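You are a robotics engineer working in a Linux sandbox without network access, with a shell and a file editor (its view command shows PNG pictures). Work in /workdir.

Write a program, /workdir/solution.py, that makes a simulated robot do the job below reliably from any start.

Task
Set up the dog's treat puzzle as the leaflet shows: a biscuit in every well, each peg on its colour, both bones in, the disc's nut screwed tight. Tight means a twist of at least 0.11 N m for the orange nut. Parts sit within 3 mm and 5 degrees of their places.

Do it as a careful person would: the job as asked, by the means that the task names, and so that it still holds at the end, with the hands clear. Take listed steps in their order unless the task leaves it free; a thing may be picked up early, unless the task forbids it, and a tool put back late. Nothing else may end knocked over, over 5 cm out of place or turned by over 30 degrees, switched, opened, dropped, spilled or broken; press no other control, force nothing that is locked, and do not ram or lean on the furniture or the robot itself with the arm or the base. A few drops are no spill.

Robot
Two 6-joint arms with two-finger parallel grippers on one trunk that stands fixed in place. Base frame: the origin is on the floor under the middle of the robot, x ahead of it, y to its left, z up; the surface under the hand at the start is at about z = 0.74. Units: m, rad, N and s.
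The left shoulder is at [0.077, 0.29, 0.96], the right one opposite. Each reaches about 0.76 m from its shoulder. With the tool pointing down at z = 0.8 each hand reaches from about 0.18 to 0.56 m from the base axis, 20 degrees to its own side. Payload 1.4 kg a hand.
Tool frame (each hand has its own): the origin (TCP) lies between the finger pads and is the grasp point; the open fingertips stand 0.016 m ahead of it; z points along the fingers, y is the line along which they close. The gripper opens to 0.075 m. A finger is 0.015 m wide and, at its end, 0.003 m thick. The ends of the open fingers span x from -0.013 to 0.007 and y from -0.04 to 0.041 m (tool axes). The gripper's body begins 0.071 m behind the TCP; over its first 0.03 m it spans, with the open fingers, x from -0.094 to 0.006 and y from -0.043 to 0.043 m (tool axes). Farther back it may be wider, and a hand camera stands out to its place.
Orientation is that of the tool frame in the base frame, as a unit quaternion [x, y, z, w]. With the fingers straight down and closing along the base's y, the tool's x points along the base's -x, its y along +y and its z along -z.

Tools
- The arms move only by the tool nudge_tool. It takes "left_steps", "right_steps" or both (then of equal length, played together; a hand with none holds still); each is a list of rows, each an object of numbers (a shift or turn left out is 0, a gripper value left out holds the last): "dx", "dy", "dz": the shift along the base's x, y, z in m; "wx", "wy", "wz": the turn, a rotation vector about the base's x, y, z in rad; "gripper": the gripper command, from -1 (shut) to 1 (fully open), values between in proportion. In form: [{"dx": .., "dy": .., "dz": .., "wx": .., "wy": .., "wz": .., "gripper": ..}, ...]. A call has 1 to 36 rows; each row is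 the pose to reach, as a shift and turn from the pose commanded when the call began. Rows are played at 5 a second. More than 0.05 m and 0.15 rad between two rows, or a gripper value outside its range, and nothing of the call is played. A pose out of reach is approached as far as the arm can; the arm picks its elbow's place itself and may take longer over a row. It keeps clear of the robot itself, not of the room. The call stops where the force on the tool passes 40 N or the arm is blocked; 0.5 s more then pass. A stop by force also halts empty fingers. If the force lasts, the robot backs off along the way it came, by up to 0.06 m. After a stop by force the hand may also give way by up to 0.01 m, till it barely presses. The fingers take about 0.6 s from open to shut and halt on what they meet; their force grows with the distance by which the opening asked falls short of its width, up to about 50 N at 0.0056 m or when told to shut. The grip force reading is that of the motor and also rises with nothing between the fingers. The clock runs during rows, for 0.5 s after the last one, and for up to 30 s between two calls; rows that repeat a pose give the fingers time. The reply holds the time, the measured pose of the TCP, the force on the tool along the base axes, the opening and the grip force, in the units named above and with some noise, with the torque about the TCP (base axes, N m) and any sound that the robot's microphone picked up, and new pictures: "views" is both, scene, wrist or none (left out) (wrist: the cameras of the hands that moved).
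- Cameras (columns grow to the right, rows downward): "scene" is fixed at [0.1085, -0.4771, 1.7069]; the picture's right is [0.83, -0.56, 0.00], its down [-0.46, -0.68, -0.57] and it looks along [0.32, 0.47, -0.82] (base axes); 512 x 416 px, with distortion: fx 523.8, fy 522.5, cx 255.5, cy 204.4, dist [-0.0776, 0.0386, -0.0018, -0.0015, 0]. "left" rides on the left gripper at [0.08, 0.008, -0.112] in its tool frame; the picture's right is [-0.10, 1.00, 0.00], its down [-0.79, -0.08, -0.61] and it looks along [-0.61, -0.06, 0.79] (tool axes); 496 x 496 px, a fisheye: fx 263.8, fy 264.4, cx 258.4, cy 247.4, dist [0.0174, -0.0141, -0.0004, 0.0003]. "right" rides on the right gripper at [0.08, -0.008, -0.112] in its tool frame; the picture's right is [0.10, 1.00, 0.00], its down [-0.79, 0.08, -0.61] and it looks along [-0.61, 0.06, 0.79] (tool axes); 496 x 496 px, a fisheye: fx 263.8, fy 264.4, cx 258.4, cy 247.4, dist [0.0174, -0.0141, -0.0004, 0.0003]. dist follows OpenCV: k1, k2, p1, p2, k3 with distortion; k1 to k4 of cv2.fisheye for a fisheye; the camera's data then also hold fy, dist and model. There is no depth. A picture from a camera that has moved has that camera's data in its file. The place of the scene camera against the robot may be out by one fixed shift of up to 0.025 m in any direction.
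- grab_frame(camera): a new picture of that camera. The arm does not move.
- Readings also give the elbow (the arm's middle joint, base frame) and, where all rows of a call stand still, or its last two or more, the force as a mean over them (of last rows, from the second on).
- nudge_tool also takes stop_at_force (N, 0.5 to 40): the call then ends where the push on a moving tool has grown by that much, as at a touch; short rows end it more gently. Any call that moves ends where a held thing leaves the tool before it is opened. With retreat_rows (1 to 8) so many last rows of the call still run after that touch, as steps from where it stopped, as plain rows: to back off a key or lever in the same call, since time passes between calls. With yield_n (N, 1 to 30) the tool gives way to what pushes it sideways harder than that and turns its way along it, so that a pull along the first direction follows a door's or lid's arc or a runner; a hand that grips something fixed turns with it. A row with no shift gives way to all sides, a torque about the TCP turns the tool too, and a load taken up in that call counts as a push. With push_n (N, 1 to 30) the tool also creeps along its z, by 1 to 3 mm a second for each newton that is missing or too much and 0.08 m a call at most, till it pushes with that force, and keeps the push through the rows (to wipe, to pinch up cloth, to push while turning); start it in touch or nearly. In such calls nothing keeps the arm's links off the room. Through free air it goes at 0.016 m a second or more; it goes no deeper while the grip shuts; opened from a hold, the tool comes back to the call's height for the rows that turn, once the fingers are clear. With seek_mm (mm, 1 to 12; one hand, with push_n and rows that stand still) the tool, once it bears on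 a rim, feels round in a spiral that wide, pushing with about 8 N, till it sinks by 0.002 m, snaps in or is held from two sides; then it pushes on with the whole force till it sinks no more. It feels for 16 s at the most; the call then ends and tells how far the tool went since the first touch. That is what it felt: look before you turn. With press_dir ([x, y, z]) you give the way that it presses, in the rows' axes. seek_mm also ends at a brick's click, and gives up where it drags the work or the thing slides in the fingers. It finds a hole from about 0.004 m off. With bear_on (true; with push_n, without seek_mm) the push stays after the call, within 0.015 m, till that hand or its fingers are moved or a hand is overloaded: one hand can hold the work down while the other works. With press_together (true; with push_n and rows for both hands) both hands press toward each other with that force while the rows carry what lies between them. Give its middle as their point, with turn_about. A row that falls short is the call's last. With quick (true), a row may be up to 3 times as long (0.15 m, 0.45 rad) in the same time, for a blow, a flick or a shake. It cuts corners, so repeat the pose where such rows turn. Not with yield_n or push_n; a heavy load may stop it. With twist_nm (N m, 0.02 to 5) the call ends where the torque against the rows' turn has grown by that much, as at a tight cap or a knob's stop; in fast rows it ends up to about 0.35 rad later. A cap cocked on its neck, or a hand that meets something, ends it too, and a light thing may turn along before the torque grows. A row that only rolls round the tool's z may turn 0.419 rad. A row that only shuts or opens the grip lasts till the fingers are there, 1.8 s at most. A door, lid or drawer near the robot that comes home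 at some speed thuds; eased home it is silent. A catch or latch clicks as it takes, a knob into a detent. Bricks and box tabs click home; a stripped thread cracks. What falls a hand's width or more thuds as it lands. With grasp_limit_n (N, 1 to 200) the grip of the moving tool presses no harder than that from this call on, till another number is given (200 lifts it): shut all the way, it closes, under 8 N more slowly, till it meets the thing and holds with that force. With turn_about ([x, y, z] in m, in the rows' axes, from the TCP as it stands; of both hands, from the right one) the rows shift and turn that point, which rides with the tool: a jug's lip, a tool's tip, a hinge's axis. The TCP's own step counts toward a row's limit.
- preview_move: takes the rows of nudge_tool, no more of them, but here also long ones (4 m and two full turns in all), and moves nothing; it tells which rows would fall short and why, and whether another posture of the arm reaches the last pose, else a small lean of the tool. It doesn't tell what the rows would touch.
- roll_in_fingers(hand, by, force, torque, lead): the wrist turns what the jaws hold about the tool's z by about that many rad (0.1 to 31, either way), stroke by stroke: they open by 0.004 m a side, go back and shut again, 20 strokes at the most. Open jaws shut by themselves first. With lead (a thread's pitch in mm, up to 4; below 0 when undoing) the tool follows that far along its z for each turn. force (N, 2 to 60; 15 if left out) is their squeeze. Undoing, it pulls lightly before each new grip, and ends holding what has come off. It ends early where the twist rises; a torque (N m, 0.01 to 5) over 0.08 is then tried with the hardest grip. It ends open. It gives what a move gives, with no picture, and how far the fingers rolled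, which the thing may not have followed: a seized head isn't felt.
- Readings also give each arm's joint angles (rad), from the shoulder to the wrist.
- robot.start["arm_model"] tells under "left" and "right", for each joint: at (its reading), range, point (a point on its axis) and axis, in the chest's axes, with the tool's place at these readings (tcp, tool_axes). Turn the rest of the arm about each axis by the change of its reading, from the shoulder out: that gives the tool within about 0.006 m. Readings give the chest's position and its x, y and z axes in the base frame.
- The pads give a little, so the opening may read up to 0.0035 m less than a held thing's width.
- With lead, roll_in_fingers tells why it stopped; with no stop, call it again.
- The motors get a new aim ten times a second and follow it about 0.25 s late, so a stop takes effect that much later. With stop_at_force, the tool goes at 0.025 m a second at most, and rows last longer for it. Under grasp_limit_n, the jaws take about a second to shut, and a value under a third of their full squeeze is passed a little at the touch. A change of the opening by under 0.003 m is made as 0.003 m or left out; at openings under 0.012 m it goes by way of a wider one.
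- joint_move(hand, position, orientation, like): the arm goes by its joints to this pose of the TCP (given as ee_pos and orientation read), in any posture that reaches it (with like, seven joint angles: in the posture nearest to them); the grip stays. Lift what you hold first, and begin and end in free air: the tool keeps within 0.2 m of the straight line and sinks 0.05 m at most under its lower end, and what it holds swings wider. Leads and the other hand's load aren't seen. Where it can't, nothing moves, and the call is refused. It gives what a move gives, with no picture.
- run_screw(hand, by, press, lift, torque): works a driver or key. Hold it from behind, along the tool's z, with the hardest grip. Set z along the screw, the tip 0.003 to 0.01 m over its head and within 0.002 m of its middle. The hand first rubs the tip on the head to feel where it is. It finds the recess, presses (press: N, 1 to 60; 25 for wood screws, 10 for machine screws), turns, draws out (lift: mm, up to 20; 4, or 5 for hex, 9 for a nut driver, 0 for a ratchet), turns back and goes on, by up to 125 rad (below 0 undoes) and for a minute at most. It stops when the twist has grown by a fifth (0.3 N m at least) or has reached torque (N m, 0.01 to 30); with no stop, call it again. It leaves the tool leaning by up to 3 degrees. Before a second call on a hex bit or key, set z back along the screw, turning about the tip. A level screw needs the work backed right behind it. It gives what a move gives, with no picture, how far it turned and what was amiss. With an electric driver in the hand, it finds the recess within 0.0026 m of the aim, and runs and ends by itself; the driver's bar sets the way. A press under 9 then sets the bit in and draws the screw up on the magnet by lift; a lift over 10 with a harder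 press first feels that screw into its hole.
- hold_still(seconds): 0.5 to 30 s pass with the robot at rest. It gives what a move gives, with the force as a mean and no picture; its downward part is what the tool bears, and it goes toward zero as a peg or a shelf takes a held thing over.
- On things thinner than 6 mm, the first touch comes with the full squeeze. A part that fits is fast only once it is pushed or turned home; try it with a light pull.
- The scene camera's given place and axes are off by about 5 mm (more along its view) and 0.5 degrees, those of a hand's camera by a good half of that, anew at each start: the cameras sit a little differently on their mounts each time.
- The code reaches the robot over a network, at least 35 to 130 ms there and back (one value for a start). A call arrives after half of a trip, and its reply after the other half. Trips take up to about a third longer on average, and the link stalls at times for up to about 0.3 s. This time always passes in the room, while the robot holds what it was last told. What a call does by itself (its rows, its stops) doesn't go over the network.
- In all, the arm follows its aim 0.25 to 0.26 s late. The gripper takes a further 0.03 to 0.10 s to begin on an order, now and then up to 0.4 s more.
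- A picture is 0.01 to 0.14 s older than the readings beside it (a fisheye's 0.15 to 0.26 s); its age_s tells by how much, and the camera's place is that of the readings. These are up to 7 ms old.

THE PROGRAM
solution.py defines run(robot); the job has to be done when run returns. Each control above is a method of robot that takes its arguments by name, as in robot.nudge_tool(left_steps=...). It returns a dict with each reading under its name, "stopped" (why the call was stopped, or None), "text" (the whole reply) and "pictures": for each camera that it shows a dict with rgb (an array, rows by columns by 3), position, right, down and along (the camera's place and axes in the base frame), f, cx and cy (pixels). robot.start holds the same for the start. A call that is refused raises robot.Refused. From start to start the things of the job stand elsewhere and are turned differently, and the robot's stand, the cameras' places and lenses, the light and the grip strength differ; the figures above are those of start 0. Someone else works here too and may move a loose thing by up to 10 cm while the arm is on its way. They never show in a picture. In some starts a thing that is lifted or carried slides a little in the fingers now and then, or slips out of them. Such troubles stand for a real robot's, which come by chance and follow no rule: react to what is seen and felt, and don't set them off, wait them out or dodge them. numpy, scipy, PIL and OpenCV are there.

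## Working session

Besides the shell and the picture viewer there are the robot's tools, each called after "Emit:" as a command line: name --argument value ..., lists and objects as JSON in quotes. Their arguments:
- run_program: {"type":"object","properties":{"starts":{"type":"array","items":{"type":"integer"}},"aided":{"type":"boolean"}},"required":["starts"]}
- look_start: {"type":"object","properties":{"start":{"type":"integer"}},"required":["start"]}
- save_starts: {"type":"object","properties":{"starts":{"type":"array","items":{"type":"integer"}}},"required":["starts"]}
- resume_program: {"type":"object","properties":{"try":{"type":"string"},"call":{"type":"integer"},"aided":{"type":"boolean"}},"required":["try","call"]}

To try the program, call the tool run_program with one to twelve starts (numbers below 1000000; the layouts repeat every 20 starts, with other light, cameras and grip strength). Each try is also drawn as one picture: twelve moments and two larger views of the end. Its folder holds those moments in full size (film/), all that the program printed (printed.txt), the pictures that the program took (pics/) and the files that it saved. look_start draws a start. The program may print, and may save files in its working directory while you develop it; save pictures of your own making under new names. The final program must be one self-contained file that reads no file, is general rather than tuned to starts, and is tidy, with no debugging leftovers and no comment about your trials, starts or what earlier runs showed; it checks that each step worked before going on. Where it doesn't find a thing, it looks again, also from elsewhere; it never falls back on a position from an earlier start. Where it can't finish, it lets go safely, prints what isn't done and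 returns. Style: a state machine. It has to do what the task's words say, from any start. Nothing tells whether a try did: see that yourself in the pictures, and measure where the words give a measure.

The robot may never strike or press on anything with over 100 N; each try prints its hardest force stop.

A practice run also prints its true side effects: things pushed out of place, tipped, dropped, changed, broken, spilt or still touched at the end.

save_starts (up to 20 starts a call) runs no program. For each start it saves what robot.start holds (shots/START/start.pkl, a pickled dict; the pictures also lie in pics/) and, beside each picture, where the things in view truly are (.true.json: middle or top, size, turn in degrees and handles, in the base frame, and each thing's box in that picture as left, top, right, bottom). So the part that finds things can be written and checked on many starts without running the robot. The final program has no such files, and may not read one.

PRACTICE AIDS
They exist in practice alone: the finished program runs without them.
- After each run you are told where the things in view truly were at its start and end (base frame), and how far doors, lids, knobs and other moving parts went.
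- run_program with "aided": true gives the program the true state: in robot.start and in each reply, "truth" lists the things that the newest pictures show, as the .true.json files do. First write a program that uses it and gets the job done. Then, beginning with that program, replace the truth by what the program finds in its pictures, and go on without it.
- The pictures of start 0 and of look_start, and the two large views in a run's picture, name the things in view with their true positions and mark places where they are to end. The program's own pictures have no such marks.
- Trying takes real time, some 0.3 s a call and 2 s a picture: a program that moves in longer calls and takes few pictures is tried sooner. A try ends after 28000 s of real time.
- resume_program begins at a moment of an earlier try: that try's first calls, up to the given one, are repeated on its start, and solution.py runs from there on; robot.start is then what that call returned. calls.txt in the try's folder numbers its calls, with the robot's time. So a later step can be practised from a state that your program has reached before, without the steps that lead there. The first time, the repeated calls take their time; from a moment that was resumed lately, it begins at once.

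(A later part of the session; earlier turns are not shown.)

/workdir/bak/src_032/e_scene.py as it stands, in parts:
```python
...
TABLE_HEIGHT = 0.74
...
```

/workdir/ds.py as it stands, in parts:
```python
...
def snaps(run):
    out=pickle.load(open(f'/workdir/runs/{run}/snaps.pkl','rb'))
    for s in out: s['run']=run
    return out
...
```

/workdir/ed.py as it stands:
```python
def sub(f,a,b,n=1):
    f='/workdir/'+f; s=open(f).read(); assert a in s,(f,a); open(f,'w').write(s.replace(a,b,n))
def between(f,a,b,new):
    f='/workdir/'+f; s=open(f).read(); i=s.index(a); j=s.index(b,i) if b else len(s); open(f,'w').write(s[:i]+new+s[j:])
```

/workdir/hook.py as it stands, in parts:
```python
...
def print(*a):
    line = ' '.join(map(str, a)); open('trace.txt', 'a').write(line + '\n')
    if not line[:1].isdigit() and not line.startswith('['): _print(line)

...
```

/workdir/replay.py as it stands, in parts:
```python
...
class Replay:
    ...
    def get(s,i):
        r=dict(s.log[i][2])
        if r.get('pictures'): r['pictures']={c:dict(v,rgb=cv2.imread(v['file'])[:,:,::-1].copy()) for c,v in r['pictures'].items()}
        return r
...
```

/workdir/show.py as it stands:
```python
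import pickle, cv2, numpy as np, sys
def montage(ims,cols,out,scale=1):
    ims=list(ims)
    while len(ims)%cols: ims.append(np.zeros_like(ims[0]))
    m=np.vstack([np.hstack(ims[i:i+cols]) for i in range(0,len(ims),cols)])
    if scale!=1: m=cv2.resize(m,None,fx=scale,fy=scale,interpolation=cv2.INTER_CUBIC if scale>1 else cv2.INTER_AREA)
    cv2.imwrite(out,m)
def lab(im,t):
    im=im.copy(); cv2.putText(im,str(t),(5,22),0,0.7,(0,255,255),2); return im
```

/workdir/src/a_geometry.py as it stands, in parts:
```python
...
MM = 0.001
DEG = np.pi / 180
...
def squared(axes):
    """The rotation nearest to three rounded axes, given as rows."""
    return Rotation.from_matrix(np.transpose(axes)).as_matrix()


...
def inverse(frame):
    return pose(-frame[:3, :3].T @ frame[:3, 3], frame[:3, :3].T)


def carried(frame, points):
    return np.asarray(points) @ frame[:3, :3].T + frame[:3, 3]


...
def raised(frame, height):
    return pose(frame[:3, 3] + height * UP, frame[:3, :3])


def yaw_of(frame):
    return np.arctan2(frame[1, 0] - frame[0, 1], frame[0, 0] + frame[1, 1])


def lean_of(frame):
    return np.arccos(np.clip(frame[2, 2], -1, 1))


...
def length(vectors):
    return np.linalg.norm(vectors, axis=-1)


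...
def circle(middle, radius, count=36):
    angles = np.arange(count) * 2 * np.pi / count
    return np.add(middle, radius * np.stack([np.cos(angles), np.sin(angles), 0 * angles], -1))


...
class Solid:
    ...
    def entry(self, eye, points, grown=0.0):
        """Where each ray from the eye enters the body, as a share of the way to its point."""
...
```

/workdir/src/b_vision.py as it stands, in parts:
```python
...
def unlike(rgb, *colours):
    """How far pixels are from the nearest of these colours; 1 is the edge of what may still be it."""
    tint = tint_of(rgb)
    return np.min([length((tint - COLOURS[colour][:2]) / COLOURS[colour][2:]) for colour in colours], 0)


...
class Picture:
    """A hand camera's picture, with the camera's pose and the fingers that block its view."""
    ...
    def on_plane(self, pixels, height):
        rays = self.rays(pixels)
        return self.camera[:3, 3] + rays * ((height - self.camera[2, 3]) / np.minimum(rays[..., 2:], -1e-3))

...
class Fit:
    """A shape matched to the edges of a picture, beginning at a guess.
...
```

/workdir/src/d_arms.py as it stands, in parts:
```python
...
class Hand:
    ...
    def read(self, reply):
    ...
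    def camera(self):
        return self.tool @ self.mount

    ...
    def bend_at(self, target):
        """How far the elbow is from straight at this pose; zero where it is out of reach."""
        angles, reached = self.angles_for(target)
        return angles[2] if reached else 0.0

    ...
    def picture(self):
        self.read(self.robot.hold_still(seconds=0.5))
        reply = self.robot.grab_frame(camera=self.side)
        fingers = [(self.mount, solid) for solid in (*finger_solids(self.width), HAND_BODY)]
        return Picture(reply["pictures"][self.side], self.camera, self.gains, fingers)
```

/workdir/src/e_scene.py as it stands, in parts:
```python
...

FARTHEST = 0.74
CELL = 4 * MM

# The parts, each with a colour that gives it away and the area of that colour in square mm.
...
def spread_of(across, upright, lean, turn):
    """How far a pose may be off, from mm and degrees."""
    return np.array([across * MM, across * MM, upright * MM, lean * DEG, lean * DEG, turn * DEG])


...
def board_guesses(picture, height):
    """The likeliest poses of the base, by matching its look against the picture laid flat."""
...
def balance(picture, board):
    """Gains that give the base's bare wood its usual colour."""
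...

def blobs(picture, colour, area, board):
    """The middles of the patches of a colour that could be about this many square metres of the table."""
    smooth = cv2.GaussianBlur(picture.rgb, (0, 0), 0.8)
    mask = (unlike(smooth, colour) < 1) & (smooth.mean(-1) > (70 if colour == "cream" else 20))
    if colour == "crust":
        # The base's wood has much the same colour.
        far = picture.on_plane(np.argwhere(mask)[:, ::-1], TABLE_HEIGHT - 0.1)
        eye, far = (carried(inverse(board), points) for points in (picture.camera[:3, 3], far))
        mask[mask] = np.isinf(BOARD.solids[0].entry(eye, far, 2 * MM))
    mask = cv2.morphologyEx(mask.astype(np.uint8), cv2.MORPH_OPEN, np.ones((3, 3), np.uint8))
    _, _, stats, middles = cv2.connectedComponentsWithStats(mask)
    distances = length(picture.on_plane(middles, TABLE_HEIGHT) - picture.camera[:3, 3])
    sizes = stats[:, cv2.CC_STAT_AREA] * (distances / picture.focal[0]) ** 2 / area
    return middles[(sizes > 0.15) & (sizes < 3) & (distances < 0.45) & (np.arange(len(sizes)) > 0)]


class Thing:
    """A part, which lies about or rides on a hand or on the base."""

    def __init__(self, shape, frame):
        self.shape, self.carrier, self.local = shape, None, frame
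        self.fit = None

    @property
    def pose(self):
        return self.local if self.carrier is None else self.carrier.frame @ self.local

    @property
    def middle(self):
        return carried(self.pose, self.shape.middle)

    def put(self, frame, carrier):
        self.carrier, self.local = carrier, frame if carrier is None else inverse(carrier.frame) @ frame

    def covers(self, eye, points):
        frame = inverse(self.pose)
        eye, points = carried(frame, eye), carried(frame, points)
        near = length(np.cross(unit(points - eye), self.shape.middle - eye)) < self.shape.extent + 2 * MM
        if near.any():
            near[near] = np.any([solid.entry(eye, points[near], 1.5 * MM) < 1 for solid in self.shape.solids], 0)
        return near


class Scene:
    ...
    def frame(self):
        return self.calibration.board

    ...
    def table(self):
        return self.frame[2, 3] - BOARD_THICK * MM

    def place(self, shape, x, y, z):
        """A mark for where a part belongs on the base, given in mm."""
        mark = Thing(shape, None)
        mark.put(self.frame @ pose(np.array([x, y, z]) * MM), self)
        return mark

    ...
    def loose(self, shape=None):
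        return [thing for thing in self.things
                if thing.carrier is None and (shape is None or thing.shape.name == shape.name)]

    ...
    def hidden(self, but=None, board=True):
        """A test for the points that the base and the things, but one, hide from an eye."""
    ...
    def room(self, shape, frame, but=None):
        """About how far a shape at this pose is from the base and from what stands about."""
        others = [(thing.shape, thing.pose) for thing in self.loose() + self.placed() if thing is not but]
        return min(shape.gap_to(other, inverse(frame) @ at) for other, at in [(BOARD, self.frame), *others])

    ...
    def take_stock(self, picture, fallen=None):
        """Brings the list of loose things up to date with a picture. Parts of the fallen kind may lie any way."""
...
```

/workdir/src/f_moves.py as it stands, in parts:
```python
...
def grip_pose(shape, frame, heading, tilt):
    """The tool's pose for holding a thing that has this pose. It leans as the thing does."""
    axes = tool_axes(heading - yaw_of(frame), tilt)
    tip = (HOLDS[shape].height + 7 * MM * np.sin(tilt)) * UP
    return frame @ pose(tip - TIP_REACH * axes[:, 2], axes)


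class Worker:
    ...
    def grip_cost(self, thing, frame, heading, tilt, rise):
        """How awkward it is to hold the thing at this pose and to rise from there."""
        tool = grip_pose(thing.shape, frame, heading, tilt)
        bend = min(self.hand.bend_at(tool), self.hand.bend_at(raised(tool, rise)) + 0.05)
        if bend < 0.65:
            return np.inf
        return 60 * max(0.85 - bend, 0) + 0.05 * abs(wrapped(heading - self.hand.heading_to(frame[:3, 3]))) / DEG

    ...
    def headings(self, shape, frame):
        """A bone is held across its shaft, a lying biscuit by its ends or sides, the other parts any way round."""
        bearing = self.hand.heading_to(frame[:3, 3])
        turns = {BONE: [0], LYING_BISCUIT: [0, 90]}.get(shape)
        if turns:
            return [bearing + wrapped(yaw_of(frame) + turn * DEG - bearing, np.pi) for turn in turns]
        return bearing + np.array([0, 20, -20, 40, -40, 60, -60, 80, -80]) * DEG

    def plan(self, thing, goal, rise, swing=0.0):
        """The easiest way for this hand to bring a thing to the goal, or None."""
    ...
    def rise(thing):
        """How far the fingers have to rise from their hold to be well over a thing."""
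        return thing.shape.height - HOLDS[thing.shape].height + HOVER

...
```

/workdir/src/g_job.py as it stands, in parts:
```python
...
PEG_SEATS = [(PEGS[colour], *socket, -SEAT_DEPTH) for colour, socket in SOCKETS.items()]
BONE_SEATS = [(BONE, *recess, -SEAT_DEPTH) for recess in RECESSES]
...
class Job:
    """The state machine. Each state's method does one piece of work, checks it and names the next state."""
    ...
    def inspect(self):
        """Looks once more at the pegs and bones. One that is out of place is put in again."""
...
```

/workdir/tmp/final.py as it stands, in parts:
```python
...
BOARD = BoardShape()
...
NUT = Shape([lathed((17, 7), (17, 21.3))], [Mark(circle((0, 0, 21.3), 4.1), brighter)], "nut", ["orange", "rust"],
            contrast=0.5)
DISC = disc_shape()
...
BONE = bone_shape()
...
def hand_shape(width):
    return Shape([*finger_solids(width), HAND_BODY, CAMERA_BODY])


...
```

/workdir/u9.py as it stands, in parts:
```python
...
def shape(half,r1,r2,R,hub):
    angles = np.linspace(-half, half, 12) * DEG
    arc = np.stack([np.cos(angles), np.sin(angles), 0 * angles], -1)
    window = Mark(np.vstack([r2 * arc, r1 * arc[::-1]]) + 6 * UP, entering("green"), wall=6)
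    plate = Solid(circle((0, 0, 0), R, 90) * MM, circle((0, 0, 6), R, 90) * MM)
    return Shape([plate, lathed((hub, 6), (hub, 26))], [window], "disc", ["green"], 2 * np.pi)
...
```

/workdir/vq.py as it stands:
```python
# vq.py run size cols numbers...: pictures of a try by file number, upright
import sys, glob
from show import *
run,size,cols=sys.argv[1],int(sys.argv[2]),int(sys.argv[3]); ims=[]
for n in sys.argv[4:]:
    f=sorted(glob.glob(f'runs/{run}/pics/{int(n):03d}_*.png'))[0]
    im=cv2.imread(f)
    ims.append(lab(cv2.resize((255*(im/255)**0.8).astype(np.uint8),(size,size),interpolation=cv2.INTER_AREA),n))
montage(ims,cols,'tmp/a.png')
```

View /workdir/tmp/a.png

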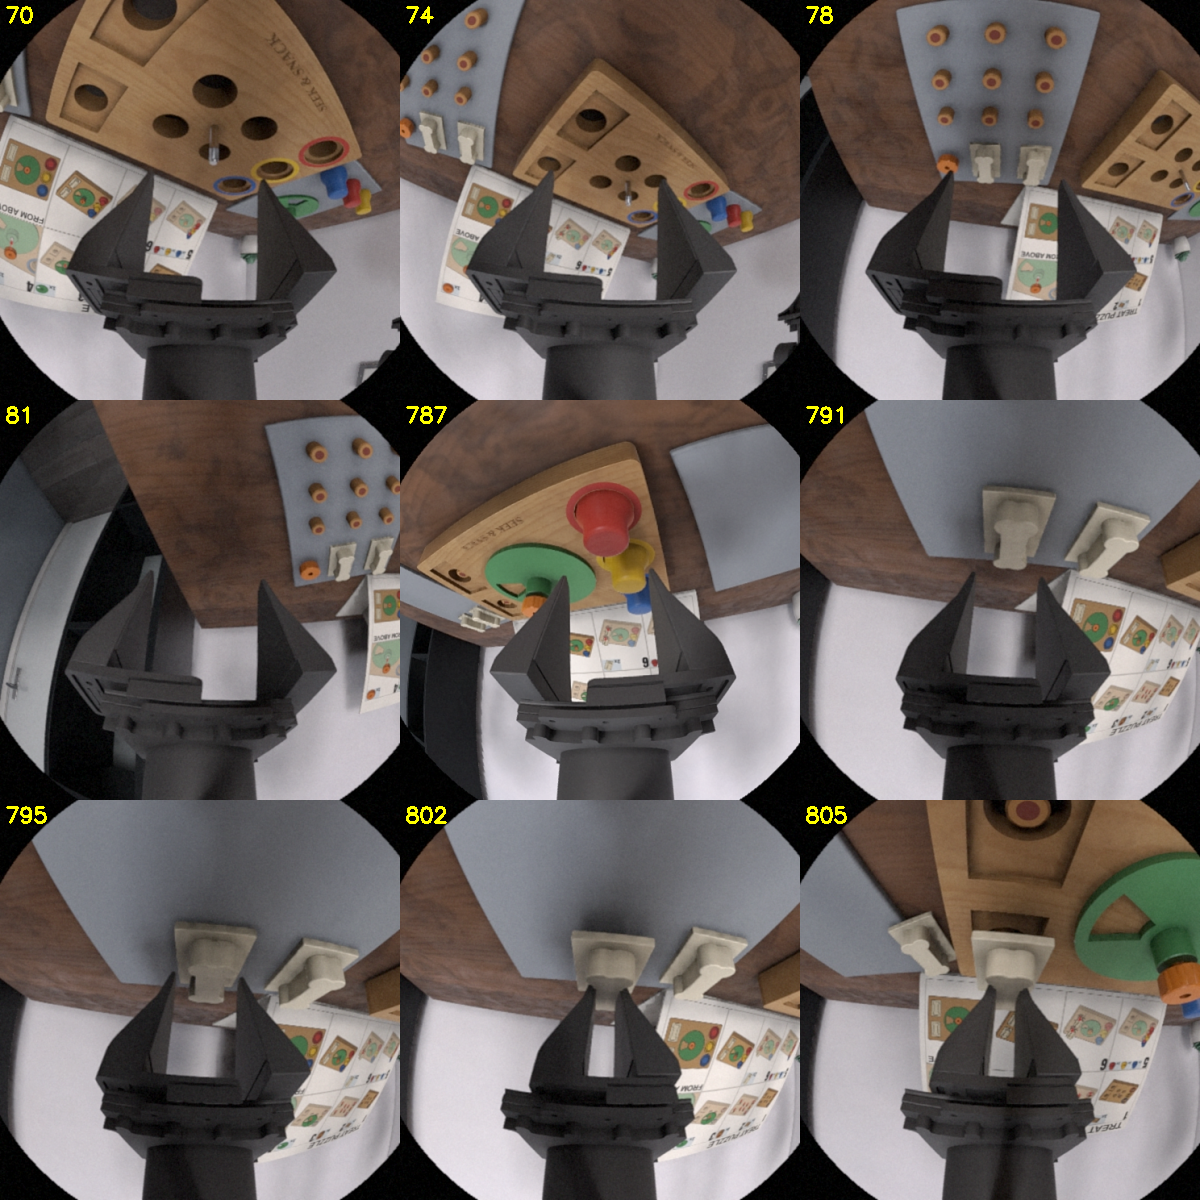

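```bash
cd /workdir; cat > v8.py <<'EOF'
import sys, json, glob, numpy as np, cv2
from show import *
src=''.join(open(f).read() for f in sorted(glob.glob('src/*.py')))
g={'__name__':'s','trace':lambda *a:None}; exec(compile(src,'s','exec'),g); globals().update({k:v for k,v in g.items() if k!='__name__'})
def load(run,n,gains=1.0):
    f=sorted(glob.glob(f'runs/{run}/pics/{int(n):03d}_*.png'))[0]
    d=json.load(open(f[:-4]+'.json')); d['rgb']=cv2.imread(f)[...,::-1].copy()
    cam=pose(d['position'],squared([d['right'],d['down'],d['along']]))
    return Picture(d,cam,gains)
def board_in(p):
    fits=[Fit(p,BOARD,gs,spread_of(20,20,5,5),(20,14,10,6,3,2)) for gs in board_guesses(p,0.778)]
    return max(fits,key=lambda f:f.count*f.share)
if __name__=='__main__':
    run='037_start46'
    p=load(run,45); f=board_in(p); gains=balance(p,f.pose); print(f.share,f.count,gains)
    ims=[]
    for n in (74,78,81,791,795,802):
        p=load(run,n,gains)
        sm=cv2.GaussianBlur(p.rgb,(0,0),0.8); mask=(unlike(sm,'cream')<1)&(sm.mean(-1)>70)
        im=np.clip(p.rgb,0,255).astype(np.uint8)[...,::-1].copy(); im[mask]=(0.5*im[mask]+[0,127,0]).astype(np.uint8)
        for b in blobs(p,'cream',3600e-6,f.pose): cv2.circle(im,tuple(int(v) for v in b),4,(0,0,255),-1)
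        ims.append(lab(im,str(n)))
    montage(ims,3,'tmp/a.png')
EOF
python3 v8.py
```

```text
0.9750830564784053 587 [1.10625595 1.10510043 1.01428107]
```

View /workdir/tmp/a.png

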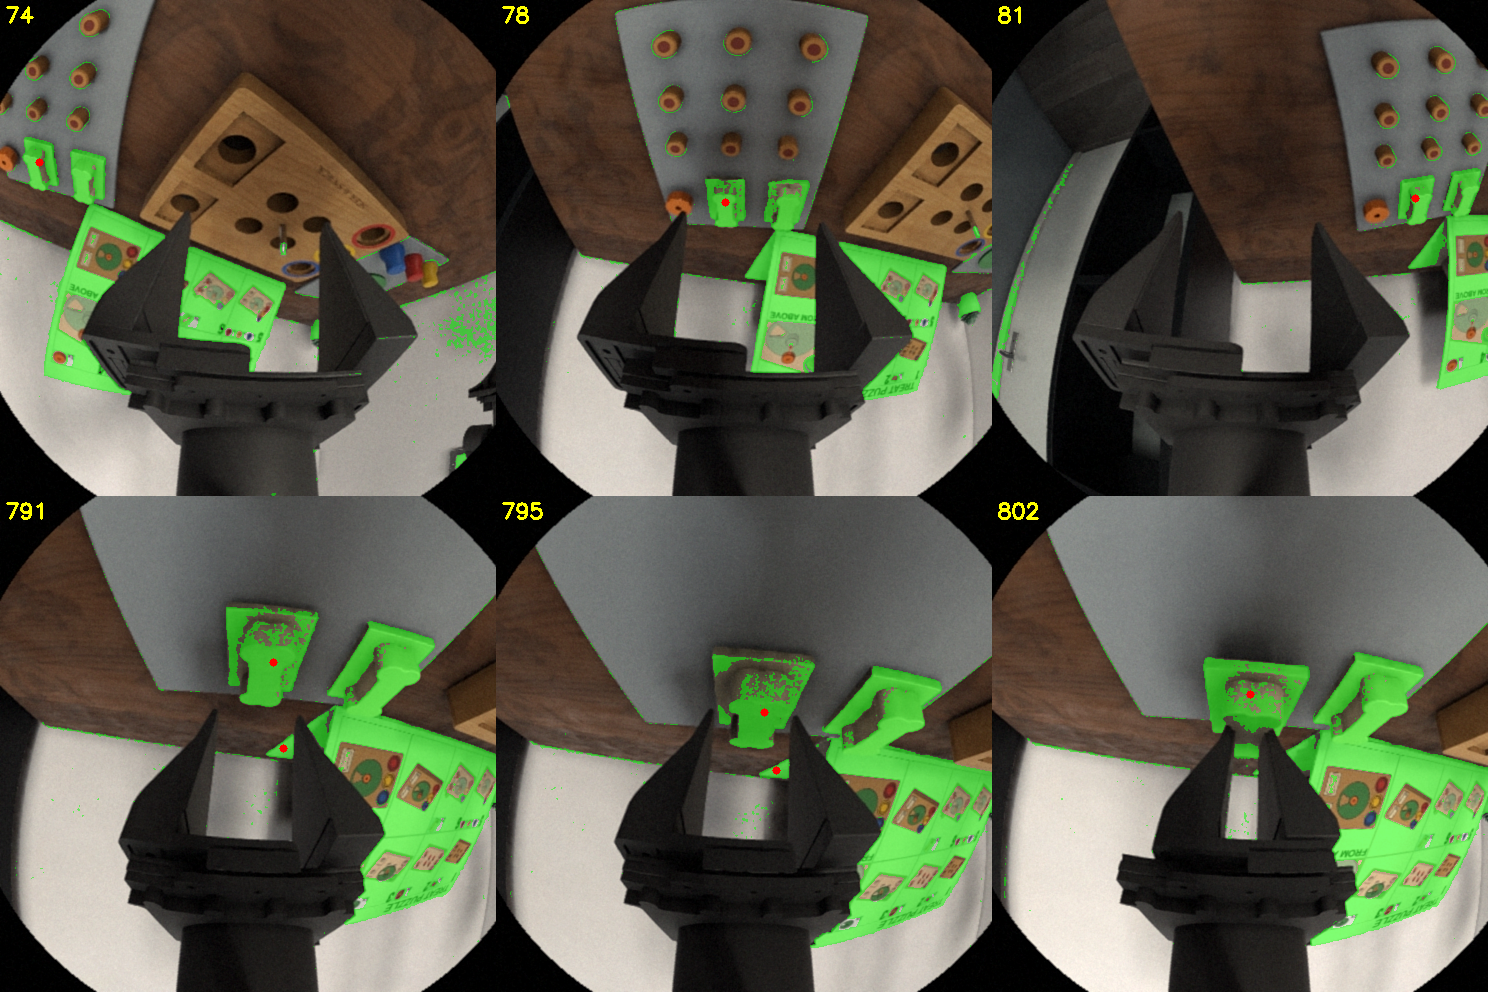

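```bash
cd /workdir; python3 vq.py 037_start46 330 4 835 838 841 844 847 850 853 859 862 865 868 871 2>&1 | tail -3; cut -c1-160 v7.py | head -40
```

```text
import sys
sys.argv=[sys.argv[0],sys.argv[1],'033_start39','1']
exec(open('v4.py').read().split('tally=')[0])
globals().update({k:g[k] for k in ('level','Thing','BISCUIT','NUT','DISC','BONE','PEGS','DEG','MM','HOVER')})
r=[r for r in rows if r['call']>90][0]
for bx,by in ((0.53,0.085),(0.46,0.066),(0.43,0.085),(0.46,0.015)):
    setup(r,np.zeros(4)); sc.calibration.values[-4:-2]=bx,by
    print((bx,by),[(s.name,job.free_spot(Thing(s,np.eye(4))).pose[:2,3].round(3).tolist()) for s in (BISCUIT,NUT,DISC,BONE,PEGS['red'])])
setup(r,np.zeros(4)); sc.calibration.values[-4:-2]=0.46,0.066
for x in (0.341,0.33,0.32,0.305):
    b=Thing(BISCUIT,level((x,-0.053,sc.table))); sc.things.append(b); goal=sc.place(BISCUIT,68,110,-29)
    t=time.time(); P=[w.plan(b,goal.pose,0.043) for w in job.workers]
    print(x,[p and (round(p.cost),round(p.heading/DEG),round(p.tilt/DEG),p.opening) for p in P],round(time.time()-t,1)); sc.things.pop()
```

View /workdir/tmp/a.png

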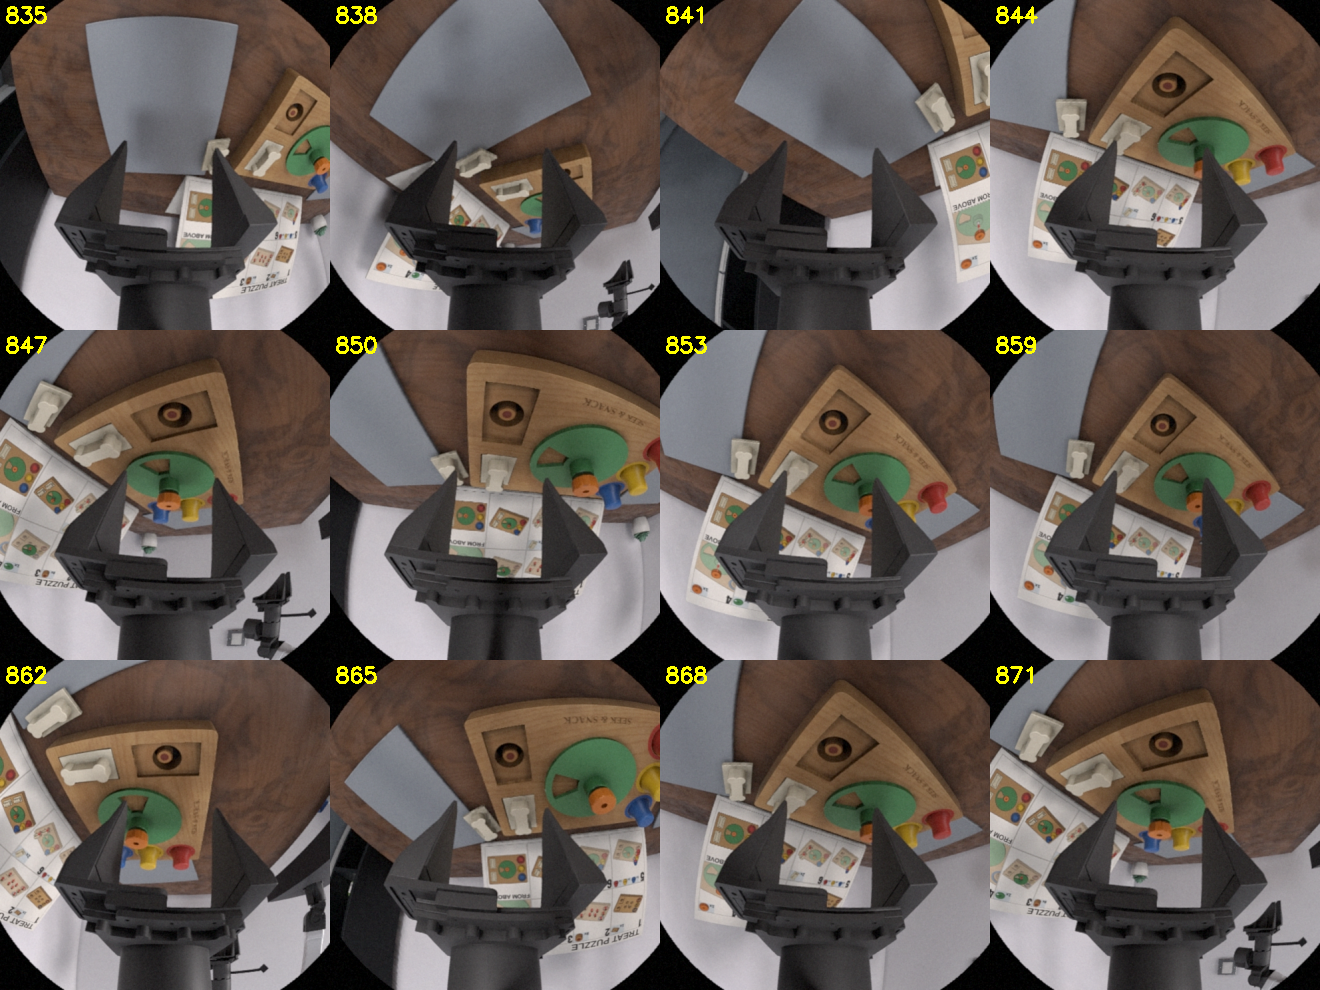

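```bash
cd /workdir; cat > v9.py <<'EOF'
exec(open('v8.py').read().split("if __name__")[0])
import pickle, time, types
run='037_start46'; gains=np.array([1.106,1.105,1.014])
R=types.SimpleNamespace(start=pickle.load(open('shots/6/start.pkl','rb')),Refused=KeyError)
def setup():
    job=Job(R); sc=job.scene; sc.calibration.values[-4:]=0.53,0.085,0.778,0; sc.base_lost=False
    for seat in PEG_SEATS+BONE_SEATS[:1]+[(DISC,0,0,0),(NUT,0,0,26)]: sc.things.append(sc.place(*seat))
    return job,sc
def aligned(n,sc):
    p=load(run,n,gains)
    f=Fit(p,BOARD,sc.frame,spread_of(20,20,5,5),(20,14,10,6,3,2),sc.hidden(board=False))
    p.camera=sc.frame@inverse(f.pose)@p.camera
    return p,f
if __name__=='__main__':
  for n in (835,841,844,847,853,862,865):
    job,sc=setup(); p,f=aligned(n,sc); t=time.time(); sc.take_stock(p,BONE)
    print(n,round(f.share,2),f.count,round(time.time()-t,1),[(t.shape.name,(t.pose[:3,3]*1000).round(1).tolist(),round(yaw_of(t.pose)/DEG),round(lean_of(t.pose)/DEG),t.pose[:3,2].round(2).tolist()) for t in sc.loose()])
    for b in sc.loose(BONE):
        w=job.workers[1]; goal=sc.place(*BONE_SEATS[1])
        print('  plan',w.plan(b,goal.pose,0.02))
        h=w.headings(BONE,b.pose)[0]
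        for tilt in (20,24,28,32,36):
            tool=grip_pose(BONE,b.pose,h,tilt*DEG)
            print('   ',tilt,round(h/DEG),round(w.hand.bend_at(tool),2),round(w.hand.bend_at(raised(tool,w.rise(b))),2),[round(sc.room(hand_shape(o),tool,but=b)*1000,1) for o in (0.042,0.0225)],round(w.grip_cost(b,goal.pose,w.headings(BONE,goal.pose)[0],tilt*DEG,0.02),1))
EOF
python3 v9.py
```

```text
835 0.79 145 1.4 [('bone', [632.9, -99.6, 741.4], 13, 15, [-0.08, 0.24, 0.97])]
  plan None
    20 13 0.0 0.0 [np.float64(-3.6), np.float64(1.4)] 1.7
    24 13 0.0 0.0 [np.float64(-3.5), np.float64(-0.6)] 1.7
    28 13 0.64 0.59 [np.float64(-3.7), np.float64(-2.9)] 1.7
    32 13 0.9 0.87 [np.float64(-4.6), np.float64(-4.6)] 1.7
    36 13 1.08 1.06 [np.float64(-6.1), np.float64(-6.1)] 1.7
841 0.72 51 2.3 [('bone', [534.0, -35.6, 802.9], 2, 3, [0.05, -0.02, 1.0]), ('bone', [600.8, -115.4, 768.6], 8, 24, [-0.19, 0.35, 0.92])]
  plan Plan(cost=np.float64(25.88003919248055), heading=np.float64(0.02821147024427695), tilt=np.float64(0.3839724354387525), opening=0.042, turn=np.float64(-0.02821147024427695))
    20 2 0.77 0.66 [np.float64(22.1), np.float64(21.8)] 1.7
    24 2 0.97 0.89 [np.float64(22.1), np.float64(21.6)] 1.7
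    28 2 1.12 1.06 [np.float64(21.9), np.float64(21.5)] 1.7
    32 2 1.26 1.2 [np.float64(21.7), np.float64(21.3)] 1.7
    36 2 1.37 1.32 [np.float64(21.5), np.float64(21.0)] 1.7
  plan None
    20 8 0.81 0.76 [np.float64(-11.0), np.float64(-11.0)] 1.7
    24 8 1.02 0.98 [np.float64(-11.4), np.float64(-11.4)] 1.7
    28 8 1.18 1.15 [np.float64(-11.3), np.float64(-11.3)] 1.7
    32 8 1.32 1.3 [np.float64(-13.2), np.float64(-13.2)] 1.7
    36 8 1.44 1.42 [np.float64(-16.0), np.float64(-16.0)] 1.7
844 0.9 349 0.2 []
847 0.89 337 1.4 [('bone', [629.8, -104.4, 745.6], 13, 15, [-0.05, 0.26, 0.97])]
  plan None
    20 13 0.0 0.0 [np.float64(-1.5), np.float64(4.9)] 1.7
    24 13 0.0 0.0 [np.float64(-0.4), np.float64(3.7)] 1.7
    28 13 0.54 0.45 [np.float64(-0.1), np.float64(1.5)] 1.7
    32 13 0.84 0.81 [np.float64(-0.9), np.float64(-0.9)] 1.7
    36 13 1.04 1.01 [np.float64(-3.7), np.float64(-3.7)] 1.7
853 0.58 242 1.4 [('bone', [633.9, -102.6, 742.1], 13, 14, [-0.04, 0.25, 0.97])]
  plan None
    20 13 0.0 0.0 [np.float64(-3.2), np.float64(3.5)] 1.7
    24 13 0.0 0.0 [np.float64(-3.1), np.float64(1.9)] 1.7
    28 13 0.0 0.0 [np.float64(-2.5), np.float64(-0.2)] 1.7
    32 13 0.74 0.7 [np.float64(-2.6), np.float64(-2.6)] 1.7
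    36 13 0.96 0.94 [np.float64(-5.3), np.float64(-5.3)] 1.7
862 0.87 341 1.4 [('bone', [630.3, -104.0, 744.0], 12, 15, [-0.06, 0.25, 0.97])]
  plan None
    20 12 0.0 0.0 [np.float64(-2.2), np.float64(3.9)] 1.7
    24 12 0.0 0.0 [np.float64(-1.2), np.float64(2.3)] 1.7
    28 12 0.59 0.52 [np.float64(-0.8), np.float64(0.1)] 1.7
    32 12 0.87 0.84 [np.float64(-2.4), np.float64(-2.4)] 1.7
    36 12 1.06 1.03 [np.float64(-5.2), np.float64(-5.2)] 1.7
865 0.87 332 1.5 [('bone', [636.0, -108.3, 741.2], 13, 15, [-0.08, 0.24, 0.97])]
  plan None
    20 13 0.0 0.0 [np.float64(0.2), np.float64(0.9)] 1.7
    24 13 0.0 0.0 [np.float64(-1.1), np.float64(-1.1)] 1.7
    28 13 0.65 0.6 [np.float64(-3.1), np.float64(-3.1)] 1.7
    32 13 0.91 0.88 [np.float64(-3.3), np.float64(-3.3)] 1.7
    36 13 1.08 1.07 [np.float64(-3.3), np.float64(-3.3)] 1.7
```

```bash
cd /workdir; python3 - <<'EOF'
import json,glob
for s in range(20):
    f=glob.glob(f'shots/{s}/pics/*scene.true.json')[0]; d=json.load(open(f))
    items=d if isinstance(d,list) else d.get('things',d)
    out=[]
    for t in items:
        n=t.get('name','')
        if 'bone' in n or 'leaflet' in n or 'card' in n:
            out.append((n[:8],[round(v,3) for v in t.get('middle',t.get('top'))[:2]],[round(v,2) for v in t['size']] if 'bone' not in n else '',round(t.get('turn',0))))
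    print(s,out)
EOF
ls tmp/looks_* ; cut -c1-200 v4.py; cut -c1-200 v3.py
```

```text
tmp/looks_031_start25.pkl
tmp/looks_033_start39.pkl
# v4.py source run step: how looks cope with a base that is not where it is believed to be
import sys,os,pickle,collections,glob,time
from replay import *
import numpy as np
src,run,step=sys.argv[1],sys.argv[2],int(sys.argv[3])
text=''.join(open(f).read() for f in sorted(glob.glob(src+'/*.py')))
g={'__name__':'s'}; exec(compile(text,'solution.py','exec'),g); g['trace']=lambda *a:None
R=Replay(run); rows=pickle.load(open(f'/workdir/tmp/looks_{run}.pkl','rb')); rng=np.random.default_rng(1)
job=g['Job'](R); sc=job.scene; hands=[w.hand for w in job.workers]
shapes={s.name:s for s in (g['BISCUIT'],g['NUT'],g['DISC'],g['BONE'],*g['PEGS'].values())}
def setup(r,shift):
    sc.calibration.values,sc.calibration.covariance=r['values'].copy(),r['cov'].copy(); sc.base_lost=False
    sc.calibration.values[-4:]+=shift
    for h,s in zip(hands,r['hands']): vars(h).update(s)
    sc.things=[]
    for n,local,c in r['things']:
        t=g['Thing'](shapes[n],local); t.carrier=None if c is None else sc if c=='board' else hands[c]; sc.things.append(t)
    h=hands[r['side']=='right']
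    h.picture=lambda: g['Picture'](R.get(r['call'])['pictures'][h.side],h.camera,h.gains,[(h.mount,s) for s in (*g['finger_solids'](h.width),g['HAND_BODY'])])
    return h
tally=collections.Counter()
for r in [r for r in rows if r['call']>70][::step]:
    h=setup(r,np.zeros(4)); p=sc.look(h); tool,board=h.tool,sc.frame; f=p.board_fit
    held=[n for n,_,c in r['things'] if c in(0,1)]; on=sum(c=='board' for _,_,c in r['things'])
    line=f"{r['call']} {r['side'][0]} {'/'.join(r['by'][:2]):24} {str(held):14} on{on} n={len(f.points)} {f.count} {f.share:.2f} {'LOST' if sc.base_lost else ''} |"
    for d in (rng.uniform(0.01,0.035),rng.uniform(0.035,0.1)):
        a=rng.uniform(0,2*np.pi); shift=np.array([d*np.cos(a),d*np.sin(a),0,rng.uniform(-1,1)*d*1.5])
        if len(f.points)<60: continue
        h=setup(r,shift); sc.look(h)
        eb=np.linalg.norm(g['step_to'](board,sc.frame)[:3])*1000; et=np.linalg.norm(g['step_to'](tool,h.tool)[:3])*1000
        kind='corrupt' if et>3 else 'ok' if eb<4 else 'lost' if sc.base_lost else 'stale' if abs(eb-d*1000)<3 else 'wrong'
        tally[kind]+=1; line+=f' {d*1000:.0f}:{kind}({eb:.0f},{et:.0f})'
    print(line,flush=True)
print(tally)
# v3.py run: dumps the state before each look
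import sys,os,pickle
from replay import *
import numpy as np
run=sys.argv[1]; os.chdir('/workdir/tmp/w')
g={'__name__':'s'}; exec(compile(open(f'/workdir/runs/{run}/solution.py').read(),'solution.py','exec'),g)
g['trace']=lambda *a:None; g['print']=lambda *a:None
R=Replay(run); R.env=g; rows=[]
H=g['Hand']; old=H.picture
job=None
def new(self):
    p=old(self); sc=job.scene; hands=[w.hand for w in job.workers]
    f=sys._getframe(1); names=[]
    while f and len(names)<7: names.append(f.f_code.co_name); f=f.f_back
    rows.append(dict(call=R.i,side=self.side,values=sc.calibration.values.copy(),cov=sc.calibration.covariance.copy(),by=[n for n in names if not n.startswith('_') and n not in('look','<genexpr>')],
      hands=[{k:np.copy(getattr(h,k)) if k!='width' else h.width for k in ('angles','slack','gains','reading','width','command','lag')} for h in hands],
      things=[(t.shape.name,t.local,None if t.carrier is None else 'board' if t.carrier is sc else hands.index(t.carrier)) for t in sc.things]))
    return p
H.picture=new
job=g['Job'](R)
try: job.run()
except End as e: print('END',e)
pickle.dump(rows,open(f'/workdir/tmp/looks_{run}.pkl','wb')); print(run,len(rows))Traceback (most recent call last):
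  File "<stdin>", line 9, in <module>
TypeError: 'NoneType' object is not subscriptable
```

```bash
cd /workdir; python3 - <<'EOF'
import json,glob
for s in range(20):
    f=glob.glob(f'shots/{s}/pics/*scene.true.json')[0]; d=json.load(open(f))
    items=d if isinstance(d,list) else d.get('things',d)
    if s==0: print([t for t in items if 'bone' in str(t)[:40] or 'leafl' in str(t)[:60]][:4], [t.get('name') for t in items])
EOF
ls runs/03[1237]*/log.pkl | wc -l; ls runs/03[1237]*/snaps.pkl | wc -l; cut -c1-200 replay.py
```

```text
[{'name': 'bone lid', 'centre': [0.632, -0.154, 0.76], 'size': [0.046, 0.078, 0.024], 'yaw': -78.0, 'tilt': 0, 'foot_top_z': [0.748, 0.772], 'box': [349, 232, 388, 269]}, {'name': 'bone lid', 'centre': [0.647, -0.228, 0.76], 'size': [0.046, 0.078, 0.024], 'yaw': -78.0, 'tilt': 0, 'foot_top_z': [0.748, 0.772], 'box': [379, 252, 418, 291]}] ['treat puzzle base', 'dog biscuit', 'dog biscuit', 'dog biscuit', 'dog biscuit', 'dog biscuit', 'dog biscuit', 'dog biscuit', 'dog biscuit', 'dog biscuit', 'red peg', 'yellow peg', 'blue peg', 'bone lid', 'bone lid', 'green disc']
9
9
import pickle, glob, cv2
class End(BaseException): pass
class Replay:
    class Refused(Exception): pass
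    def __init__(s,run,stop=None):
        s.log=pickle.load(open(f'/workdir/runs/{run}/log.pkl','rb')); s.i=0; s.stop=stop; s.env=None
        files={c:sorted(glob.glob(f'/workdir/runs/{run}/pics/*_{c}.png'),key=lambda f:int(f.split('/')[-1].split('_')[0])) for c in('left','right','scene')}
        for n,kw,r in s.log:
            for c,v in (r.get('pictures') or {}).items(): v['file']=files[c].pop(0)
        s.start=s.get(0)
    def get(s,i):
        r=dict(s.log[i][2])
        if r.get('pictures'): r['pictures']={c:dict(v,rgb=cv2.imread(v['file'])[:,:,::-1].copy()) for c,v in r['pictures'].items()}
        return r
    def __getattr__(s,name):
        def call(**kw):
            s.i+=1
            if s.i>=len(s.log) or (s.stop and s.i>s.stop): raise End('end')
            if s.log[s.i][0]!=name: raise End(f'diverged at {s.i}: {name} vs {s.log[s.i][0]}')
            if 'refused' in s.log[s.i][2]: raise s.Refused(s.log[s.i][2]['refused'])
            r=s.get(s.i)
            if s.env is not None:
                s.env['CALLS']=s.i+1; s.env['LAST']=r
                if r.get('truth'): s.env['TRUTH']=r['truth']
            return r
        return call
```

```bash
cd /workdir; cp -r src bak/src_pre38; python3 - <<'EOF'
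from ed import *
import inspect, ed
print(inspect.getsource(ed))
EOF
ls -d runs/*/snaps.pkl | sed 's/runs\///;s/\/snaps.pkl//' | tr '\n' ' '
```

```text
def sub(f,a,b,n=1):
    f='/workdir/'+f; s=open(f).read(); assert a in s,(f,a); open(f,'w').write(s.replace(a,b,n))
def between(f,a,b,new):
    f='/workdir/'+f; s=open(f).read(); i=s.index(a); j=s.index(b,i) if b else len(s); open(f,'w').write(s[:i]+new+s[j:])

020_start3 020_start4 020_start5 020_start6 021_start7 021_start8 022_start7 023_start10 023_start11 023_start12 023_start9 024_start13 024_start14 024_start15 024_start16 025_start14 026_start17 026_start18 026_start19 027_start0 027_start18 027_start19 028_start17 028_start18 028_start19 028_start20 028_start21 028_start22 029_start12 029_start17 029_start3 029_start8 030_start14 030_start5 030_start8 031_start23 031_start24 031_start25 031_start26 031_start27 031_start28 031_start29 031_start30 033_start39 034_start39 035_start12 035_start5 036_start12 036_start5 
```

```bash
cd /workdir; python3 - <<'EOF'
from ed import *
between('src/e_scene.py','def blobs(','class Thing:','''def patches(picture, mask, area):
    """The middles of a mask's patches that could be about this many square metres of the table."""
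    mask = cv2.morphologyEx(mask.astype(np.uint8), cv2.MORPH_OPEN, np.ones((3, 3), np.uint8))
    _, _, stats, middles = cv2.connectedComponentsWithStats(mask)
    distances = length(picture.on_plane(middles, TABLE_HEIGHT) - picture.camera[:3, 3])
    sizes = stats[:, cv2.CC_STAT_AREA] * (distances / picture.focal[0]) ** 2 / area
    return middles[(sizes > 0.15) & (sizes < 3) & (distances < 0.45) & (np.arange(len(sizes)) > 0)]


def blobs(picture, colour, area, board):
    """The places in a picture where a part may be that shows this area of a colour."""
    smooth = cv2.GaussianBlur(picture.rgb, (0, 0), 0.8)
    mask = (unlike(smooth, colour) < 1) & (smooth.mean(-1) > (70 if colour == "cream" else 20))
    pixels = np.argwhere(mask)[:, ::-1]
    if colour == "crust":
        # The base's wood has much the same colour.
        far = picture.on_plane(pixels, TABLE_HEIGHT - 0.1)
        eye, far = (carried(inverse(board), points) for points in (picture.camera[:3, 3], far))
        mask[mask] = np.isinf(BOARD.solids[0].entry(eye, far, 2 * MM))
    found = list(patches(picture, mask, area))
    if colour == "cream":
        # A bone's patch may run into that of the leaflet behind it, so the far side is cut off for a second search.
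        mask[mask] = picture.on_plane(pixels, TABLE_HEIGHT)[:, 0] < FAR_SIDE
        found += [middle for middle in patches(picture, mask, area) if all(length(middle - old) > 4 for old in found)]
    return found


''')
sub('src/e_scene.py','FARTHEST = 0.74\n','FARTHEST = 0.74\nFAR_SIDE = 0.69\n')
EOF
cat > v10.py <<'EOF'
import sys,pickle,time,collections
from replay import *
import numpy as np
def env(src):
    g={'__name__':'s','trace':lambda *a:None}; exec(compile(''.join(open(f).read() for f in sorted(glob.glob(src+'/*.py'))),'s','exec'),g)
    g['SOUGHT'][:]=[s for s in g['SOUGHT'] if s[1]=='cream']; return g
G=[env('bak/src_037'),env('src')]
for run in sys.argv[1:]:
    R=Replay(run); S=pickle.load(open(f'runs/{run}/snaps.pkl','rb'))
    final=[t[1][:3,3] for s in S for t in s['things'] if t[0]=='bone' and t[2] is None]
    T=collections.Counter(); edge=[]
    rows=[s for s in S if s['side']=='right' and sum(t[0]=='bone' and t[2] is None for t in s['things'])>=1]
    first=[s for s in S if s['side']=='right'][7:10]
    for s in first+rows[3::4]:
        data=R.get(s['call'])
        if not data.get('pictures'): data=R.get(s['call']+1)
        res=[]
        for k,g in enumerate(G):
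            sc=g['Scene'](); sc.calibration.values[-4:]=*s['board'][:3,3],g['yaw_of'](s['board'])
            p=g['Picture'](data['pictures']['right'],s['camera'],s['gains'],[(s['mount'],x) for x in (*g['finger_solids'](s['width']),g['HAND_BODY'])])
            t=time.time(); sc.take_stock(p); T['t',k]+=time.time()-t
            for b in sc.loose():
                good=min(np.linalg.norm(b.pose[:2,3]-f[:2]) for f in final)<0.012
                T['good' if good else 'other',k]+=1
                if not good: print('  other',k,s['call'],b.pose[:3,3].round(3))
        T['n']+=1
    print(run,T['n'],[(T['good',k],T['other',k],round(T['t',k]/T['n'],2)) for k in (0,1)],np.round(final[0],3),flush=True)
EOF
(python3 v10.py 031_start23 031_start24 031_start25 031_start26 031_start27 031_start28 031_start29 031_start30 028_start20 028_start21 > tmp/v10a.txt 2>&1 &) ; python3 v10.py 028_start22 028_start17 028_start18 028_start19 023_start11 023_start12 024_start13 024_start14 024_start15 024_start16; sleep 5; cat tmp/v10a.txt
```

```text
  other 0 769 [ 0.588 -0.024  0.773]
  other 1 769 [ 0.588 -0.024  0.773]
028_start22 19 [(14, 1, 0.35), (14, 1, 0.45)] [ 0.672 -0.225  0.739]
  other 1 61 [ 0.648 -0.152  0.744]
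  other 0 112 [ 0.7   -0.115  0.756]
  other 1 112 [ 0.7   -0.115  0.756]
  other 0 234 [ 0.696 -0.217  0.74 ]
  other 1 234 [ 0.696 -0.217  0.74 ]
  other 1 298 [ 0.643 -0.149  0.751]
  other 0 313 [ 0.641 -0.153  0.753]
  other 1 313 [ 0.641 -0.153  0.753]
  other 1 436 [ 0.642 -0.148  0.752]
028_start17 17 [(8, 3, 0.24), (8, 6, 0.45)] [ 0.664 -0.231  0.741]
  other 0 272 [ 0.641 -0.219  0.753]
  other 1 272 [ 0.641 -0.219  0.753]
028_start18 20 [(14, 1, 0.47), (14, 1, 0.67)] [ 0.667 -0.219  0.746]
  other 0 777 [ 0.593 -0.022  0.769]
  other 1 777 [ 0.593 -0.022  0.769]
028_start19 21 [(16, 1, 0.43), (16, 1, 0.55)] [ 0.673 -0.223  0.738]
  other 0 794 [ 0.587 -0.027  0.775]
  other 1 794 [ 0.587 -0.027  0.775]
  other 0 816 [ 0.588 -0.023  0.771]
  other 1 816 [ 0.588 -0.023  0.771]
  other 0 828 [ 0.599 -0.02   0.766]
  other 1 828 [ 0.599 -0.02   0.766]
023_start11 23 [(13, 3, 0.33), (14, 3, 0.49)] [ 0.67  -0.223  0.74 ]
  other 0 734 [ 0.586 -0.024  0.778]
  other 1 734 [ 0.586 -0.024  0.778]
023_start12 21 [(15, 1, 0.37), (16, 1, 0.47)] [ 0.649 -0.174  0.738]
  other 0 259 [ 0.677 -0.237  0.746]
  other 1 259 [ 0.677 -0.237  0.746]
  other 1 387 [ 0.633 -0.237  0.759]
024_start13 19 [(15, 1, 0.38), (15, 2, 0.45)] [ 0.652 -0.243  0.748]
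  other 0 782 [ 0.593 -0.023  0.769]
  other 1 782 [ 0.593 -0.023  0.769]
024_start14 19 [(12, 1, 0.36), (12, 1, 0.46)] [ 0.657 -0.219  0.748]
  other 0 774 [ 0.587 -0.023  0.781]
  other 1 774 [ 0.587 -0.023  0.781]
024_start15 19 [(16, 1, 0.39), (16, 1, 0.44)] [ 0.661 -0.227  0.747]
  other 0 260 [ 0.639 -0.218  0.752]
  other 1 260 [ 0.639 -0.218  0.752]
024_start16 24 [(18, 1, 0.36), (20, 1, 0.51)] [ 0.668 -0.218  0.742]
  other 0 785 [ 0.588 -0.026  0.776]
  other 1 785 [ 0.588 -0.026  0.776]
031_start23 18 [(18, 1, 0.39), (18, 1, 0.45)] [ 0.663 -0.229  0.743]
  other 0 276 [ 0.681 -0.22   0.746]
  other 1 276 [ 0.681 -0.22   0.746]
031_start24 20 [(19, 1, 0.44), (19, 1, 0.55)] [ 0.67  -0.231  0.739]
  other 0 256 [ 0.688 -0.212  0.748]
  other 1 256 [ 0.688 -0.212  0.748]
  other 0 874 [ 0.573 -0.025  0.781]
  other 1 874 [ 0.573 -0.025  0.781]
  other 0 965 [ 0.589 -0.027  0.784]
  other 1 965 [ 0.589 -0.027  0.784]
031_start25 27 [(20, 3, 0.48), (20, 3, 0.63)] [ 0.673 -0.224  0.739]
031_start26 19 [(12, 0, 0.43), (12, 0, 0.59)] [ 0.674 -0.228  0.74 ]
  other 0 256 [ 0.696 -0.205  0.746]
  other 1 256 [ 0.696 -0.205  0.746]
031_start27 20 [(11, 1, 0.27), (11, 1, 0.5)] [ 0.662 -0.212  0.748]
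  other 0 362 [ 0.63  -0.159  0.747]
  other 1 362 [ 0.63  -0.159  0.747]
031_start28 19 [(19, 1, 0.44), (19, 1, 0.52)] [ 0.669 -0.218  0.739]
  other 0 263 [ 0.641 -0.217  0.747]
  other 0 263 [ 0.632 -0.156  0.746]
  other 1 263 [ 0.641 -0.217  0.747]
  other 1 263 [ 0.632 -0.156  0.746]
031_start29 17 [(8, 2, 0.24), (12, 2, 0.45)] [ 0.663 -0.216  0.743]
  other 0 758 [ 0.586 -0.029  0.781]
  other 1 758 [ 0.586 -0.029  0.781]
  other 0 776 [ 0.591 -0.026  0.776]
  other 1 776 [ 0.591 -0.026  0.776]
031_start30 19 [(13, 2, 0.32), (13, 2, 0.39)] [ 0.649 -0.261  0.751]
  other 0 236 [ 0.685 -0.222  0.746]
  other 1 236 [ 0.685 -0.222  0.746]
  other 0 776 [ 0.594 -0.02   0.77 ]
  other 1 776 [ 0.594 -0.02   0.77 ]
028_start20 20 [(11, 2, 0.35), (13, 2, 0.6)] [ 0.653 -0.228  0.749]
  other 0 799 [ 0.586 -0.027  0.783]
  other 1 799 [ 0.586 -0.027  0.783]
028_start21 21 [(19, 1, 0.36), (19, 1, 0.45)] [ 0.675 -0.245  0.738]
```

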